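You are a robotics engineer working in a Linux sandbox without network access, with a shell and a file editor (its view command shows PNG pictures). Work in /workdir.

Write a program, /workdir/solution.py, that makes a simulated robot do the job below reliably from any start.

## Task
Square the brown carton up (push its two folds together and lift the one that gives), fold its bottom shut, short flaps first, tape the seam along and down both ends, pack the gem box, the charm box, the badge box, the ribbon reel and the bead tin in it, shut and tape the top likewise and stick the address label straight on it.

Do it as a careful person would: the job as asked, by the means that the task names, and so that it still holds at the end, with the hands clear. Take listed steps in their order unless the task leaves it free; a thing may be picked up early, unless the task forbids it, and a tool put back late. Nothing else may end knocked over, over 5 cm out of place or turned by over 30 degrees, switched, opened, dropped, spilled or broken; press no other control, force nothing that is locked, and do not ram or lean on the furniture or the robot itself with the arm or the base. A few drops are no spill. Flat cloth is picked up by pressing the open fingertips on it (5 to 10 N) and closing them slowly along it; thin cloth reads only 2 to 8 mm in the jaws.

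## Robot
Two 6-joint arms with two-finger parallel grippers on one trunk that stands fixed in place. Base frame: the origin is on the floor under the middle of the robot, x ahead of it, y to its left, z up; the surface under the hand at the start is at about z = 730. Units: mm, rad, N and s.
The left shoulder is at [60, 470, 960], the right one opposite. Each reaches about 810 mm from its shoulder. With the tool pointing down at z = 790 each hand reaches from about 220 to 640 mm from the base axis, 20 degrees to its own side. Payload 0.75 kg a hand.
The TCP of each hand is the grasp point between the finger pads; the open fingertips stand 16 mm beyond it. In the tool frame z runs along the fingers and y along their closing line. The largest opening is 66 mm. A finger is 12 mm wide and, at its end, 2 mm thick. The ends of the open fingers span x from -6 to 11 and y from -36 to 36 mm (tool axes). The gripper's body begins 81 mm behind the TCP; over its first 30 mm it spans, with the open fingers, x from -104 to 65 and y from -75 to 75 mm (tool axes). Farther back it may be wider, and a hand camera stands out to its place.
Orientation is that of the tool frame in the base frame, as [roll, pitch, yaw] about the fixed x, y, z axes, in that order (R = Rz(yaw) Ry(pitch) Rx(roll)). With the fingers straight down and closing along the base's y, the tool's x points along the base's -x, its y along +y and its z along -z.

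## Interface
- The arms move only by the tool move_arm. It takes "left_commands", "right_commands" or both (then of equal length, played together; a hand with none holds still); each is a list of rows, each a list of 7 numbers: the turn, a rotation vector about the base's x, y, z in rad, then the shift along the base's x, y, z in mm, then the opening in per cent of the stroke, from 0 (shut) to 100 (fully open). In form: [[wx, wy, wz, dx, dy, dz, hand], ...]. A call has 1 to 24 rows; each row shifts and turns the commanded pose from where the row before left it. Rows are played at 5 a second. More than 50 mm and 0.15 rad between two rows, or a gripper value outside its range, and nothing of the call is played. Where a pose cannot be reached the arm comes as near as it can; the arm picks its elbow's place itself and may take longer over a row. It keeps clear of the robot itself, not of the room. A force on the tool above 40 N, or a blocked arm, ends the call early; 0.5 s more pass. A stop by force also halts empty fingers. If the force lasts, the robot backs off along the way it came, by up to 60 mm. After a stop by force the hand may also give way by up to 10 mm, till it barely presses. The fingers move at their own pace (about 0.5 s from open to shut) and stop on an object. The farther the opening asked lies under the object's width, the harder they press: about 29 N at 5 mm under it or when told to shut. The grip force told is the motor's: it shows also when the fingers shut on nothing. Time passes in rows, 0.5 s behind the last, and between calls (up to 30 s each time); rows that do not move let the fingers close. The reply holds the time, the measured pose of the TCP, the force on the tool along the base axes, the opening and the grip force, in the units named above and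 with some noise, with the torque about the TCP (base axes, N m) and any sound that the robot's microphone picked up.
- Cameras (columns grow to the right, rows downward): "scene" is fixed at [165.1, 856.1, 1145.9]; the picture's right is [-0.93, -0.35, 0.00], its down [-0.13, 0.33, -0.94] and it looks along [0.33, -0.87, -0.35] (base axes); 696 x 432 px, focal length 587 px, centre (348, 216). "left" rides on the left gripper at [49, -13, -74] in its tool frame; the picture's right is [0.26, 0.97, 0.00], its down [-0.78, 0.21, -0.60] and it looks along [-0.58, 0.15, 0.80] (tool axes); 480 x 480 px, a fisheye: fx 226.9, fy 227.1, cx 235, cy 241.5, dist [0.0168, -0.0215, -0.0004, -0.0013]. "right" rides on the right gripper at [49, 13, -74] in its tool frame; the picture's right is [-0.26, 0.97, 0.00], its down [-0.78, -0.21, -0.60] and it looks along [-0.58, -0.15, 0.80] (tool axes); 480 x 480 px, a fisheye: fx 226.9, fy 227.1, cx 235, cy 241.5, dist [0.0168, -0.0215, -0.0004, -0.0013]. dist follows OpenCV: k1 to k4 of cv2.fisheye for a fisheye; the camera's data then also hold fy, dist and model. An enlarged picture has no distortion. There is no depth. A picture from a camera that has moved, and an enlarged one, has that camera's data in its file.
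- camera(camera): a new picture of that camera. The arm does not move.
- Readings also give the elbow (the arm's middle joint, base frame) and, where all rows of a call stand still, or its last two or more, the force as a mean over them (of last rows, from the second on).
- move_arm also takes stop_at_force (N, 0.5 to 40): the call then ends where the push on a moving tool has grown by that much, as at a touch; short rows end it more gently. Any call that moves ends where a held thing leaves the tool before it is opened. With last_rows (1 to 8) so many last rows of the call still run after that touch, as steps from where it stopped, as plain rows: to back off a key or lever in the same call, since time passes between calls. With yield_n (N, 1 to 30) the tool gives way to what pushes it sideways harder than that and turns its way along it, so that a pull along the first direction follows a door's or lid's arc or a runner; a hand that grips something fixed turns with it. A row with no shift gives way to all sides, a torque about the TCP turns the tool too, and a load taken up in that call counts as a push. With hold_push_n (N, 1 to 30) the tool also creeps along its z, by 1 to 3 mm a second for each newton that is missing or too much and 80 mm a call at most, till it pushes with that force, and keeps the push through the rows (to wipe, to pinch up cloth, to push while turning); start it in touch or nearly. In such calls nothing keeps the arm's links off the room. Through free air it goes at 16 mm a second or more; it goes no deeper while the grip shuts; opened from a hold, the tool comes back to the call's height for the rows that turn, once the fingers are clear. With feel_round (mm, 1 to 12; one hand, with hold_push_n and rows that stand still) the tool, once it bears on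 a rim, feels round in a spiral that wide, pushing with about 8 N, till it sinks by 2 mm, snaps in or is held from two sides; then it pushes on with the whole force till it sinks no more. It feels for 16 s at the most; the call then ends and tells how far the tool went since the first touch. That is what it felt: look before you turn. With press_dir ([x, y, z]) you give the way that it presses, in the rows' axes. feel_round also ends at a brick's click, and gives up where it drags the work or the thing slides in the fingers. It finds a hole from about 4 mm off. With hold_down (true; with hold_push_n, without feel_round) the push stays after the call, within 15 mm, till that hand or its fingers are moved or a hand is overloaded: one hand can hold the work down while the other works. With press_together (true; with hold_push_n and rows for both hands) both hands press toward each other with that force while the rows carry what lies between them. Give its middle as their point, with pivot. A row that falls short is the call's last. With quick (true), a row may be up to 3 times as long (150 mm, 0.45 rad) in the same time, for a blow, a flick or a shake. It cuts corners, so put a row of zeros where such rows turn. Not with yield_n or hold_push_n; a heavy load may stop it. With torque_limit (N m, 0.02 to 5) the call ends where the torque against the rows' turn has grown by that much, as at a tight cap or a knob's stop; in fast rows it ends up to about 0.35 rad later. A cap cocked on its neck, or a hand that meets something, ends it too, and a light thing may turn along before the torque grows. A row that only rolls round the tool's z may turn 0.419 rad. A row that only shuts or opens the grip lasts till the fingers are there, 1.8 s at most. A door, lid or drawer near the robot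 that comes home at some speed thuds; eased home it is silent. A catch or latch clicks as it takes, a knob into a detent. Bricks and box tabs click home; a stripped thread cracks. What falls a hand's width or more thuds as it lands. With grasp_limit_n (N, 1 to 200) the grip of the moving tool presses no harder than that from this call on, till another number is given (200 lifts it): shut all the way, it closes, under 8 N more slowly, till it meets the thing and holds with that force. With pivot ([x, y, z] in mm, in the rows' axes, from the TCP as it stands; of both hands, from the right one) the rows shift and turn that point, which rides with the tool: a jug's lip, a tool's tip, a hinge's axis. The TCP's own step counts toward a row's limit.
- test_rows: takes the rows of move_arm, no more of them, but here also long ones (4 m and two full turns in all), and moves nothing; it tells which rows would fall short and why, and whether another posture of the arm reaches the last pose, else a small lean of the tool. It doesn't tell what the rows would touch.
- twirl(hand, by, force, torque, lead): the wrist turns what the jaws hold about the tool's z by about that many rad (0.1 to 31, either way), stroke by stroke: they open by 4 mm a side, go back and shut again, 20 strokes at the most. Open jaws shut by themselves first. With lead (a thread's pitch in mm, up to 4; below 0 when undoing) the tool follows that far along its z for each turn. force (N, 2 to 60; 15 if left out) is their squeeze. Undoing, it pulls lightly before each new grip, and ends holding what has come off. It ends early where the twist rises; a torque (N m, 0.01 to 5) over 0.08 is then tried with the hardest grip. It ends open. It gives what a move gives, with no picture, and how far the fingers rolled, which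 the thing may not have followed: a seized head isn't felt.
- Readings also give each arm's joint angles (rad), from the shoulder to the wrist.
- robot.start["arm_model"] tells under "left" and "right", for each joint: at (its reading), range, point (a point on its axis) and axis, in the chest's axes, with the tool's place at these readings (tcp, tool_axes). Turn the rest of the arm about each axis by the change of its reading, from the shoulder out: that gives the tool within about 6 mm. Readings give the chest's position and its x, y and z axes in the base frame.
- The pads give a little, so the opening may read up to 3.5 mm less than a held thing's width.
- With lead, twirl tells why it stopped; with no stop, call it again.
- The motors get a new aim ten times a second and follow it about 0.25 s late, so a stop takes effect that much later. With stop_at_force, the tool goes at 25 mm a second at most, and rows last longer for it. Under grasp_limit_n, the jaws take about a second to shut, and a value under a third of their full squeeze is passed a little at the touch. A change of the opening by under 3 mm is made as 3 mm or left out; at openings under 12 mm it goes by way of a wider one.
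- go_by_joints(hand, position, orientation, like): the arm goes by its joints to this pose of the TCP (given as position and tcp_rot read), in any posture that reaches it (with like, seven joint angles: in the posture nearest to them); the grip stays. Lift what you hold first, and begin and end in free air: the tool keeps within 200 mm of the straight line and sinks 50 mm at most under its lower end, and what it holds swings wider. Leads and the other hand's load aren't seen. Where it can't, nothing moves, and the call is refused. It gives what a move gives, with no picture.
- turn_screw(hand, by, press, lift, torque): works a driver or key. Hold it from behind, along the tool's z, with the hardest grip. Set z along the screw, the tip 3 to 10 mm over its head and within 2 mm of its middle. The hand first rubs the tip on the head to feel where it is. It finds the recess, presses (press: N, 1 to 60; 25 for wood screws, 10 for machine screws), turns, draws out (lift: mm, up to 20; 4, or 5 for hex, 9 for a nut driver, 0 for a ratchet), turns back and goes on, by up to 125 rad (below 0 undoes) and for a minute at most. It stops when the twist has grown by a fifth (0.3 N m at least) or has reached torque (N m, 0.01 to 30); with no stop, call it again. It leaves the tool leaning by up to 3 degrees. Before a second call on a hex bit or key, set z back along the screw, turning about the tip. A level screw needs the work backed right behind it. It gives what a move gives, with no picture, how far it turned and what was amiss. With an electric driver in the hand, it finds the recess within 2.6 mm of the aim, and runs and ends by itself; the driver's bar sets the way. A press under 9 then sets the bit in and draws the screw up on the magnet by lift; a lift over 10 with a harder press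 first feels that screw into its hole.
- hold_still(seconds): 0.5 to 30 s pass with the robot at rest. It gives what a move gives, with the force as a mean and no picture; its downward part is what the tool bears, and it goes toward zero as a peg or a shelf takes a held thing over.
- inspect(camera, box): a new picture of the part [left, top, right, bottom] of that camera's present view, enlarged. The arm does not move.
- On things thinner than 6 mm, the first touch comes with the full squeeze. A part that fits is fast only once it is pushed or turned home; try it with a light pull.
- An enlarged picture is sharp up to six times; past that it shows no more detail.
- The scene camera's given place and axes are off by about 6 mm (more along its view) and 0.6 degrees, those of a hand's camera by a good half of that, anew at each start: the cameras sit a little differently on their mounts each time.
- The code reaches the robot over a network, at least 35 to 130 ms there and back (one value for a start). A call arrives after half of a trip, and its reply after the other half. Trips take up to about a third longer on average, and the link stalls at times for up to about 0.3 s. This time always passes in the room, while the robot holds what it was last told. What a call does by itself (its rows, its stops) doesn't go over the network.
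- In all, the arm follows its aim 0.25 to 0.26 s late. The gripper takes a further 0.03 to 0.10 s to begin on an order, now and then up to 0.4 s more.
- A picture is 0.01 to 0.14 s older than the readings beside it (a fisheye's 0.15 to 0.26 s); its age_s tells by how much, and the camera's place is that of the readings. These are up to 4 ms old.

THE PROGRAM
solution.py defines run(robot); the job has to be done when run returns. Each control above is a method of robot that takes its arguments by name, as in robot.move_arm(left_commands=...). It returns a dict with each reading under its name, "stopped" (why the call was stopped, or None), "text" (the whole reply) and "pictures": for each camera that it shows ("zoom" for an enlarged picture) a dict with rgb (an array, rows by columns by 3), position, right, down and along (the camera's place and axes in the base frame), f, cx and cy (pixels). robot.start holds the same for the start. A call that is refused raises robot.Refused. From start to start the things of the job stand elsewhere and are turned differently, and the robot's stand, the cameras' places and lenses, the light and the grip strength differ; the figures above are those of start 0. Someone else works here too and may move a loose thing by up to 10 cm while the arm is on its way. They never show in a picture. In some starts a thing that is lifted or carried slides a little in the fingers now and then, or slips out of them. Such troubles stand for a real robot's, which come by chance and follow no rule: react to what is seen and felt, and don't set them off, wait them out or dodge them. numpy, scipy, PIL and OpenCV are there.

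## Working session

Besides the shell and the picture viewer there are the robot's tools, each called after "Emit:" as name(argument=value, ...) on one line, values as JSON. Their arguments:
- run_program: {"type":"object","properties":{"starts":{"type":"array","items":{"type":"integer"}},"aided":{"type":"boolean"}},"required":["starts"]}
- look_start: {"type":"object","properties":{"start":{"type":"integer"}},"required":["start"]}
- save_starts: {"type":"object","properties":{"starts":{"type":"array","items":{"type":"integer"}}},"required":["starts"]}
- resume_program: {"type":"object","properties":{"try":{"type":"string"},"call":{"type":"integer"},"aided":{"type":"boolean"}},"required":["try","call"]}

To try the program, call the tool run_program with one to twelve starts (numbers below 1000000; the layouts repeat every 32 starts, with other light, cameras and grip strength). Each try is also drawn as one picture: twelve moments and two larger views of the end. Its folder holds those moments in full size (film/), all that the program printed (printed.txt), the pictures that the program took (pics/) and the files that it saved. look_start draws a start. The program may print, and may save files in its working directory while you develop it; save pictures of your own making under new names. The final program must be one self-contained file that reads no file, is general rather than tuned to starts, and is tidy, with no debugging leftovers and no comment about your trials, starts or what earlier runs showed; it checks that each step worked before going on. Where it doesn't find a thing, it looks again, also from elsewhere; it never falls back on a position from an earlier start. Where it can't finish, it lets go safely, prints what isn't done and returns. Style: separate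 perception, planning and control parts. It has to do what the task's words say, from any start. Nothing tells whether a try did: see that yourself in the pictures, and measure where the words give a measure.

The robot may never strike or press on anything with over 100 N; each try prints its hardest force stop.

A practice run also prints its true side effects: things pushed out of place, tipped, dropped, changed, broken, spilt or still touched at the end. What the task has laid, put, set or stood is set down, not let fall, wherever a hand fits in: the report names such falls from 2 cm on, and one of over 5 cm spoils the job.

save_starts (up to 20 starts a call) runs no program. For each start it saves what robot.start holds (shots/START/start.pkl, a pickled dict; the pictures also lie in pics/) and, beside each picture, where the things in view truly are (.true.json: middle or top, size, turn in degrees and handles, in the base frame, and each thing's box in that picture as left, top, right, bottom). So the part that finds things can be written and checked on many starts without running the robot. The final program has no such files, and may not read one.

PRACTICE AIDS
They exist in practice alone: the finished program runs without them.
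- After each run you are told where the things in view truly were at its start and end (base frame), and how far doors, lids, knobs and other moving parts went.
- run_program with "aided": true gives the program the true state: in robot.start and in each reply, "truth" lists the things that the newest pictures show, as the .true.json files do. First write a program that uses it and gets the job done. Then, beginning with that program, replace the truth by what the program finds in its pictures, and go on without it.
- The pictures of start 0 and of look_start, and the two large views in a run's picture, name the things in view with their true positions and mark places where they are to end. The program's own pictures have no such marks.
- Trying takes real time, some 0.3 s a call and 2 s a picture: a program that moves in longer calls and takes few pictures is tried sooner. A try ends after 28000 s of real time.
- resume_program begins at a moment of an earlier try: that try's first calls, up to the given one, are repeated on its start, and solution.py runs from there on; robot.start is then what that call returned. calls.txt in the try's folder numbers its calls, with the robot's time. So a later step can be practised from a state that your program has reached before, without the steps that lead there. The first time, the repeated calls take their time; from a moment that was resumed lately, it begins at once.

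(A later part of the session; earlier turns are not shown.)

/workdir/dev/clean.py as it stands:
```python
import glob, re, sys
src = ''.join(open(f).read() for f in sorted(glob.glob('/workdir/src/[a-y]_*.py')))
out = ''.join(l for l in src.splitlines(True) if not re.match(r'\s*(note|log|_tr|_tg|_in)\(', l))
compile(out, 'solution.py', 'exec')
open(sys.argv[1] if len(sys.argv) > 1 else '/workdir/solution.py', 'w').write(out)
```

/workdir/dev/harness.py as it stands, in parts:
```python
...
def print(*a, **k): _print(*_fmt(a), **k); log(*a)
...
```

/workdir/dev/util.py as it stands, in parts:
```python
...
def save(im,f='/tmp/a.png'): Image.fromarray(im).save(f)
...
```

```bash
cd /workdir; ls dev | tail -50; cat dev/x2.py; cat dev/mk196.sh
```

```text
m6.py
mk.sh
mk196.sh
mk2.sh
p1.py
p2.py
pv.py
q1.py
q2.py
q3.py
q4.py
q5.py
r1.py
r2.py
r3.py
rips.py
sfm.py
src_099
src_100
src_101
src_102
st196.txt
t1.py
t10.py
t11.py
t12.py
t13.py
t14.py
t15.py
t2.py
t3.py
t4.py
t5.py
t6.py
t7.py
t8.py
t9.py
t_kin.py
tp.py
tp2.py
tp3.py
u2.py
util.py
v1.py
vs.py
x1.py
x2.py
x3.py
x_short.py
x_tg.py
def run(robot):
    crew=_crew(robot); T=crew.robot.T
    def st(): print(crew.find_carton().x.round(),{k[13:]:v.get('angle',v.get('turned_to')) for k,v in T.items() if 'bottom flap' in k or 'left wall' in k})
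    st(); print(T.get('brown carton left wall'))
    crew.robot.loud=True
    try:
        right_long_flaps(crew); st(); fold_short_flaps(crew); crew.robot.loud=False; st()
    except Stuck as e: print(e,_trace(e))
    robot.camera(camera='scene')
cd /workdir/dev; (cat ../src/[a-y]_*.py; echo "_ST='$(cat st196.txt)'"; cat h196.py $1) > ../solution.py; python3 -m py_compile ../solution.py
```

Emit:
resume_program(try="102_start196", call=176, aided=true)

```text
start 196: the program ran to its end; ended at 410 s after 47 calls; force stops 0; side effects: none; picture: runs/104_start196/film.png
truly, at the start (base frame, mm): brown carton middle [427.0, 111.0, 732.0], turned -94.0 degrees; gem box middle [463.0, 371.0, 744.0], turned 110.0 degrees; brown carton inside top [387.0, 113.0, 808.0], turned -94.0 degrees; charm box middle [310.0, 347.0, 745.0], turned -115.0 degrees; badge box middle [704.0, 375.0, 742.0], turned 48.0 degrees; ribbon reel middle [297.0, 439.0, 744.0], turned 98.0 degrees; bead tin middle [558.0, 297.0, 743.0], turned 119.0 degrees; address label middle [407.0, -413.0, 805.0], turned -87.0 degrees; brown carton back bottom flap middle [333.0, -33.0, 741.0], turned to 0.0 degrees (shut 90.0, open 0.0); brown carton front bottom flap middle [343.0, 116.0, 732.0], turned to 0.0 degrees (shut 90.0, open 0.0); brown carton back wall middle [417.0, -39.0, 741.0], turned to 178.0 degrees (shut 90.0, open 0.0); brown carton left bottom flap middle [349.0, 151.0, 738.0], turned to 0.0 degrees (shut 90.0, open 0.0); brown carton left wall middle [429.0, 146.0, 738.0], turned to 2.0 degrees (shut 90.0, open 0.0); brown carton back top flap middle [501.0, -44.0, 741.0], turned to 0.0 degrees (shut 90.0, open 0.0); brown carton front top flap middle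 [510.0, 105.0, 732.0], turned to 0.0 degrees (shut 90.0, open 0.0); brown carton left top flap middle [509.0, 141.0, 738.0], turned to 0.0 degrees (shut 90.0, open 0.0)
truly, at the end (base frame, mm): brown carton middle [331.0, -82.0, 851.0], turned -31.0 degrees; gem box middle [463.0, 371.0, 744.0], turned 110.0 degrees; brown carton inside top [371.0, -17.0, 891.0], turned -31.0 degrees; charm box middle [310.0, 347.0, 745.0], turned -115.0 degrees; badge box middle [704.0, 375.0, 742.0], turned 48.0 degrees; ribbon reel middle [297.0, 439.0, 744.0], turned 98.0 degrees; bead tin middle [558.0, 298.0, 743.0], turned 119.0 degrees; address label middle [407.0, -413.0, 805.0], turned -87.0 degrees; brown carton front bottom flap middle [331.0, -83.0, 935.0], turned to -1.4 degrees (shut 90.0, open 0.0); brown carton left bottom flap middle [308.0, 22.0, 896.0], turned to 86.0 degrees (shut 90.0, open 0.0); brown carton back bottom flap middle [412.0, 50.0, 935.0], turned to -2.2 degrees (shut 90.0, open 0.0); brown carton left wall middle [275.0, 41.0, 851.0], turned to 89.9 degrees (shut 90.0, open 0.0); brown carton right bottom flap middle [434.0, -55.0, 896.0], turned to 85.5 degrees (shut 90.0, open 0.0); brown carton back wall middle [411.0, 49.0, 851.0], turned to 90.1 degrees (shut 90.0, open 0.0); brown carton right wall middle [467.0, -74.0, 851.0], turned to 89.9 degrees (shut 90.0, open 0.0); brown carton left top flap middle [275.0, 41.0, 772.0], turned to 0.0 degrees (shut 90.0, open 0.0)
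truly, parts that move: brown carton back bottom flap turns from 90 (shut) to 0 (open) degrees: 0 at the start, -13.6 to 11.6 on the way, -2.2 at the end; brown carton front bottom flap turns from 90 (shut) to 0 (open) degrees: 0 at the start, -2.2 to 0 on the way, -1.4 at the end; brown carton back wall turns from 90 (shut) to 0 (open) degrees: 178 at the start, 83 to 178 on the way, 90.1 at the end; brown carton left bottom flap turns from 90 (shut) to 0 (open) degrees: 0 at the start, -1.4 to 154.8 on the way, 86 at the end; brown carton left wall turns from 90 (shut) to 0 (open) degrees: 2 at the start, 2 to 97 on the way, 89.9 at the end; brown carton back top flap turns from 90 (shut) to 0 (open) degrees: 0 at the start, -2.1 to 0.3 on the way, 0.3 at the end; brown carton front top flap turns from 90 (shut) to 0 (open) degrees: 0 at the start, 0 to 0.6 on the way, 0.6 at the end; brown carton left top flap turns from 90 (shut) to 0 (open) degrees: 0 at the start, 0 to 0 on the way, 0 at the end
0, 0.0, 1.0], 'pivot': [309.0, 100.0, 851.0], 'now': 90.1, 'shut_open': [90.0, 0.0]}
unbend 3 left [388. -17. 156. 732.  80.  -3.  -3.  -3.  10. 121.]
   F [ 6. -0.  3.] [7. 2. 4.] [array([-3.,  1.,  5.]), array([-188.,  350.,  -81.])]
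   F [-6. 12. -4.] [6. 3. 4.] [array([ 69., 378., 143.]), array([-2.,  1.,  3.])]
   F [-8. 13. -4.] [7. 3. 4.] [array([-1.,  1., -2.]), array([-3.,  1.,  3.])]
   F [ 0. -2.  5.] [5. 4. 3.] [array([-27.,   3.,  53.]), array([-3.,  1.,  3.])]
   F [ 1. -3.  5.] [6. 2. 2.] [array([-0., -1., -0.]), array([-3.,  0.,  3.])]
   F [  9. -11.   4.] [4. 3. 2.] [array([ -4., -11.,  -1.]), array([-3.,  0.,  2.])]
   F [ 8. -7.  4.] [5. 2. 2.] [array([ -7., -17.,   4.]), array([-3.,  0.,  2.])]
   F [-6. 11.  0.] [4. 3. 2.] [array([11., 22., -4.]), array([-3.,  0.,  2.])]
   F [-6. 10. -1.] [4. 2. 2.] [array([-1.,  0., -0.]), array([-3.,  0.,  2.])]
   F [ 0.  0. -5.] [4. 2. 1.] [array([ 23., -10., -57.]), array([-3., -0.,  2.])]
   F [  5. -11.   3.] [3. 2. 1.] [array([114.,   4., -65.]), array([-3., -0.,  2.])]
   F [ 3. -8.  2.] [-6. -8. -5.] [array([-1.,  3., -0.]), array([ 137., -322.,   81.])]
[372. -12. 156. 733.  90.  -2.  -5.  -0.  -0. 121.] {'left bottom flap': None, 'front bottom flap': None, 'back bottom flap': None, 'left wall': None, 'right bottom flap': None}
   F [ 3. -6.  1.] [7. 2. 5.] [array([-1.,  3., -0.]), array([-138.,  281.,  -79.])]
   F [ 1. -2.  5.] [6. 2. 4.] [array([ 80.,  17., 107.]), array([-1.,  0.,  3.])]
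   F [-1. -1.  4.] [-16.  -9.  -3.] [array([-0.,  0., -0.]), array([ -98., -347.,  184.])]
   F [-6.  8. -0.] [17. 10.  0.] [array([-14.,   7.,   5.]), array([11., -5.,  4.])]
   F [-14.  13.  -0.] [21.  8.  3.] [array([-51.,  18.,   6.]), array([ 52., -15.,   4.])]
   F [-11.   9.   8.] [14.  5.  7.] [array([-22.,   7.,  25.]), array([ 25., -17.,  28.])]
   F [-1. -3.  8.] [5. 1. 8.] [array([-8., -2., 18.]), array([ 11., -10.,  23.])]
   short [4.5 5.8 0.7] [-9.3  2.8  1.8]
   F [ 2. -2.  7.] [-4. -4.  5.] [array([-1.,  5., 27.]), array([  1., -15.,  28.])]
   F [-1.  2.  5.] [-8. -9.  2.] [array([4., 1., 1.]), array([-0.,  1.,  1.])]
   pinch [19.2, 19.2]
   F [ 1. -0.  4.] [-9. -9.  2.] [array([-5., -1., -2.]), array([ 4., -2.,  0.])]
   F [  4. -10.   1.] [18. 12.  1.] [array([ 74., -41., -86.]), array([-79.,  40., -85.])]
[369. -14. 150. 733.  90.  85.  85.  -2.  -3. 121.] {'left bottom flap': None, 'front bottom flap': None, 'back bottom flap': None, 'left wall': None, 'right bottom flap': None}
```

```bash
cd /workdir/dev; python3 clean.py; python3 lint.py ../solution.py; wc ../solution.py; cp ../solution.py clean_105.py; rm -rf src_105; cp -r ../src src_105; diff clean_102.py clean_105.py; ls ../runs/102_start194 ../runs/102_start194/film; python3 -c "
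from PIL import Image
print(Image.open('../runs/102_start194/film.png').size)"
```

```text
undefined []
unused arg spread x
long lines [] 2591
  2590  15038 116895 ../solution.py
447c447,448
<     pinch = 18.0
---
>     pinch = 18.0  # the opening to which a short flap is pinched against its wall
>     lean_allowed = 7  # how far the open long flaps may lean in; less after the short ones would not fold
1322a1324,1342
> def flap_grip(way, lean, along=0.0):
>     """The tool's pose in an open flap's axes."""
>     return pose(frame((sn(lean), 0, -cs(lean)), (0, way, 0)), (along - 0.8 * lean, 0, 57))
> 
> 
> def unbending(world, flap, to):
>     """How to bend an open flap outward to the angle `to`, and back upright: the hand and its path."""
>     carton, solids = world.carton, world.solids(world.carton)
>     bends = [*np.linspace(carton.bends[flap], to, 4), to / 2, 0]
>     frames = [carton_solids(carton.K, carton.wall, [bend] * 4)[3 * flap + 1].T for bend in bends]
> 
>     def plan(side, way, lean):
>         hands = [F @ flap_grip(way, lean) for F in frames]
>         return side, [drawn_back(hands[0], 60), *hands, drawn_back(hands[-1], 60)]
> 
>     options = by_cost([(side, 0) for side in SIDE], [(1, 0), (-1, 0)], around(0, 25, 12.5))
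>     return choose(itertools.starmap(plan, options), lambda p: [margin(*p, solids)], 25)[0]
> 
> 
1332c1352
<         grip = inv(K0) @ parts[3 * flap + 1].T @ pose(frame((sn(lean), 0, -cs(lean)), (0, way, 0)), (along - 0.8 * lean, 0, 57))
---
>         grip = inv(K0) @ parts[3 * flap + 1].T @ flap_grip(way, lean, along)
2086,2089c2106,2107
< def carry_carton(crew, K, rise):
<     """Take the carton by a flap and stand it with its middle at K; with things in it, it is only slid."""
<     carton = crew.world.carton
<     side, path = carrying(crew.world, K, 2 if crew.world.packed else 15, [s for s in SIDE if not crew.arm[s].holds])
---
> def take_flap(crew, side, path):
>     """Grip an open flap at the second pose of a path."""
2097a2116,2122
> 
> 
> def carry_carton(crew, K, rise):
>     """Take the carton by a flap and stand it with its middle at K; with things in it, it is only slid."""
>     carton = crew.world.carton
>     side, path = carrying(crew.world, K, 2 if crew.world.packed else 15, [s for s in SIDE if not crew.arm[s].holds])
>     take_flap(crew, side, path)
2150a2176,2195
> def right_long_flaps(crew):
>     """Bend the long flaps back out where they lean in, since their ends would block the short ones."""
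>     carton = crew.find_carton()
>     allowed, carton.lean_allowed = carton.lean_allowed, 3
>     for more in (0, 10, 20):
>         flap = 2 + carton.bends[2:].argmax()
>         if carton.bends[flap] < allowed or carton.bends[:2].max() > 30:
>             return
>         side, path = unbending(crew.world, flap, -12 - carton.bends[flap] - more)
>         take_flap(crew, side, path)
>         carton.expect(carton.standing(carton.K, carton.rise, OPEN))
>         crew.move(**{side: path[2]}, step=5, turn=0.06, push={side: (0, 0, -4)})
>         crew.move(**{side: path[3:5]}, step=5, turn=0.06, push={side: (0, 0, -4)})
>         crew.wait(1)
>         crew.move(**{side: path[5:-1]}, step=5, turn=0.06)
>         crew.fingers(**{side: 40})
>         crew.move(**{side: path[-1]}, step=15)
>         crew.find_carton()
> 
> 
2178c2223
<     carton.doubts = ()
---
>     carton.doubts, carton.lean_allowed = (), Carton.lean_allowed
2349a2395
>         right_long_flaps(crew)
../runs/102_start194:
calls.txt
film
film.png
pics
printed.txt
solution.py

../runs/102_start194/film:
00_0s.png
01_41s.png
02_80s.png
03_138s.png
04_197s.png
05_283s.png
06_352s.png
07_487s.png
08_670s.png
09_826s.png
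10_969s.png
11_1120s.png
(1280, 1000)
```

```bash
cd /workdir; python3 -c "
from PIL import Image
import glob
S=[194,197,200,213,214,215,220,222,223,221,201]
ims=[Image.open(f'runs/102_start{s}/film.png').convert('RGB') for s in S]
W=Image.new('RGB',(1920,4*404))
for i,im in enumerate(ims):
    c=im.crop((0,596,640,1000))
    W.paste(c,((i%3)*640,(i//3)*404))
W.save('/tmp/m102.png')
"; sed -n 2150,2235p solution.py; sed -n 2385,2410p solution.py
```

```text
def stand_at_best(crew, spots, margins, rise, enough=8, or_else=None):
    """Bring the carton to a spot that suits the next step, unless it stands at one. `or_else` asks for less."""
    carton = crew.find_carton()
    if carton.rise and min(margins(carton.K)) >= enough:
        return
    best, wanted = choose(spots, margins, 20)
    if wanted < enough and or_else:
        return stand_at_best(crew, spots, or_else, rise)
    for _ in range(3):
        if carton.rise and min(margins(carton.K)) >= min(wanted - 8, enough):
            return
        if carton.bends[2:].max() < 25:
            carry_carton(crew, best, rise)
        else:
            lead_carton(crew, sliding(crew.world, best), best, rise)
        crew.find_carton()
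    if not carton.rise:
        raise Stuck('the carton does not stay up')


def stand_for_shutting(crew, rise, open_ends=True):
    margins = lambda K: shutting_margins(crew.world, K, rise, open_ends)
    stand_at_best(crew, shutting_spots(crew.world, rise), margins, rise, 8 if open_ends else -2)


def right_long_flaps(crew):
    """Bend the long flaps back out where they lean in, since their ends would block the short ones."""
    carton = crew.find_carton()
    allowed, carton.lean_allowed = carton.lean_allowed, 3
    for more in (0, 10, 20):
        flap = 2 + carton.bends[2:].argmax()
        if carton.bends[flap] < allowed or carton.bends[:2].max() > 30:
            return
        side, path = unbending(crew.world, flap, -12 - carton.bends[flap] - more)
        take_flap(crew, side, path)
        carton.expect(carton.standing(carton.K, carton.rise, OPEN))
        crew.move(**{side: path[2]}, step=5, turn=0.06, push={side: (0, 0, -4)})
        crew.move(**{side: path[3:5]}, step=5, turn=0.06, push={side: (0, 0, -4)})
        crew.wait(1)
        crew.move(**{side: path[5:-1]}, step=5, turn=0.06)
        crew.fingers(**{side: 40})
        crew.move(**{side: path[-1]}, step=15)
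        crew.find_carton()


def fold_short_flaps(crew):
    """Lay both short flaps over and pinch them far in, so that they spring back no further than level."""
    carton = crew.world.carton
    K, again = carton.K, carton.bends[:2].min() > 45
    paths = both(lambda s: short_flap_path(K, s))
    for side in SIDE:
        crew.fly(side, *paths[side], end_pose(K, side, 15, -30), *short_flap_exit(K, side))
    carton.expect(carton.bent(85, 0, 0))
    crew.move(**both(lambda s: paths[s][:2]), grip=both(lambda s: STROKE))
    crew.move(**both(lambda s: paths[s][2:7]), step=8, push=both(lambda s: along(K, -3.5 * SIDE[s], 0, -2.5)))
    crew.move(**both(lambda s: paths[s][7:]), step=8, push=both(lambda s: along(K, -SIDE[s], 0, -4)))
    for across in (16, 6, -3):
        crew.move(**both(lambda s: end_pose(K, s, 14, -4, across)), step=5, push=both(lambda s: (0, 0, -4)))
        if max(arm.lag[2] for arm in crew.arm.values()) < 7:
            break
        crew.move(**both(lambda s: end_pose(K, s, 14, 18, across - 9)), step=5)
    else:
        raise Stuck('a short flap catches on the walls')
    crew.move(**both(lambda s: end_pose(K, s, 12, -30)), step=8, push=both(lambda s: (0, 0, -2)))
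    for _ in range(3):
        with contextlib.suppress(Slipped):
            crew.fingers(**both(lambda s: carton.pinch))
            break
    crew.wait(0.5)
    widths = [crew.arm[s].width for s in SIDE]
    crew.fingers(left=STROKE, right=STROKE)
    crew.move(**both(lambda s: short_flap_exit(K, s)), step=20)
    carton.doubts, carton.lean_allowed = (), Carton.lean_allowed
    if max(widths) > 30 and not again:
        raise Stuck('a short flap does not go in')


def hold_down(crew, K):
    """Set the left hand's two fingertips on the two long flaps."""
    crew.move(hold_pose(K, 10), grip={'left': 50}, push={'left': (0, 0, -3)}, step=5)
    crew.move(hold_pose(K, -1), push={'left': (0, 0, -12)}, step=5)
    if abs(crew.arm['left'].lag[2]) > 8:
        raise Stuck('the long flaps do not lie level')


        shown = tape_shown(views, K)
        if np.isfinite(shown).all() and shown.min() > 0.04:
            break
    return shown.min() > 0.025


def shut_carton(crew, rise):
    """Fold the upper flaps, short ones first, and tape them."""
    if crew.find_carton().bends[2:].max() < 25:
        stand_for_shutting(crew, rise)
        right_long_flaps(crew)
        fold_short_flaps(crew)
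    for _ in range(5):
        stand_for_shutting(crew, rise, False)
        fold_long_flaps(crew)
        tape_seam(crew)
        if taped(crew):
            return
    print('Not done well: the tape does not show all along the seam and down both ends')


def turn_over(crew):
    world, carton = crew.world, crew.find_carton()
    if carton.rise == ON_BOTTOM:
        return
    way, least = turning_over(world)
```

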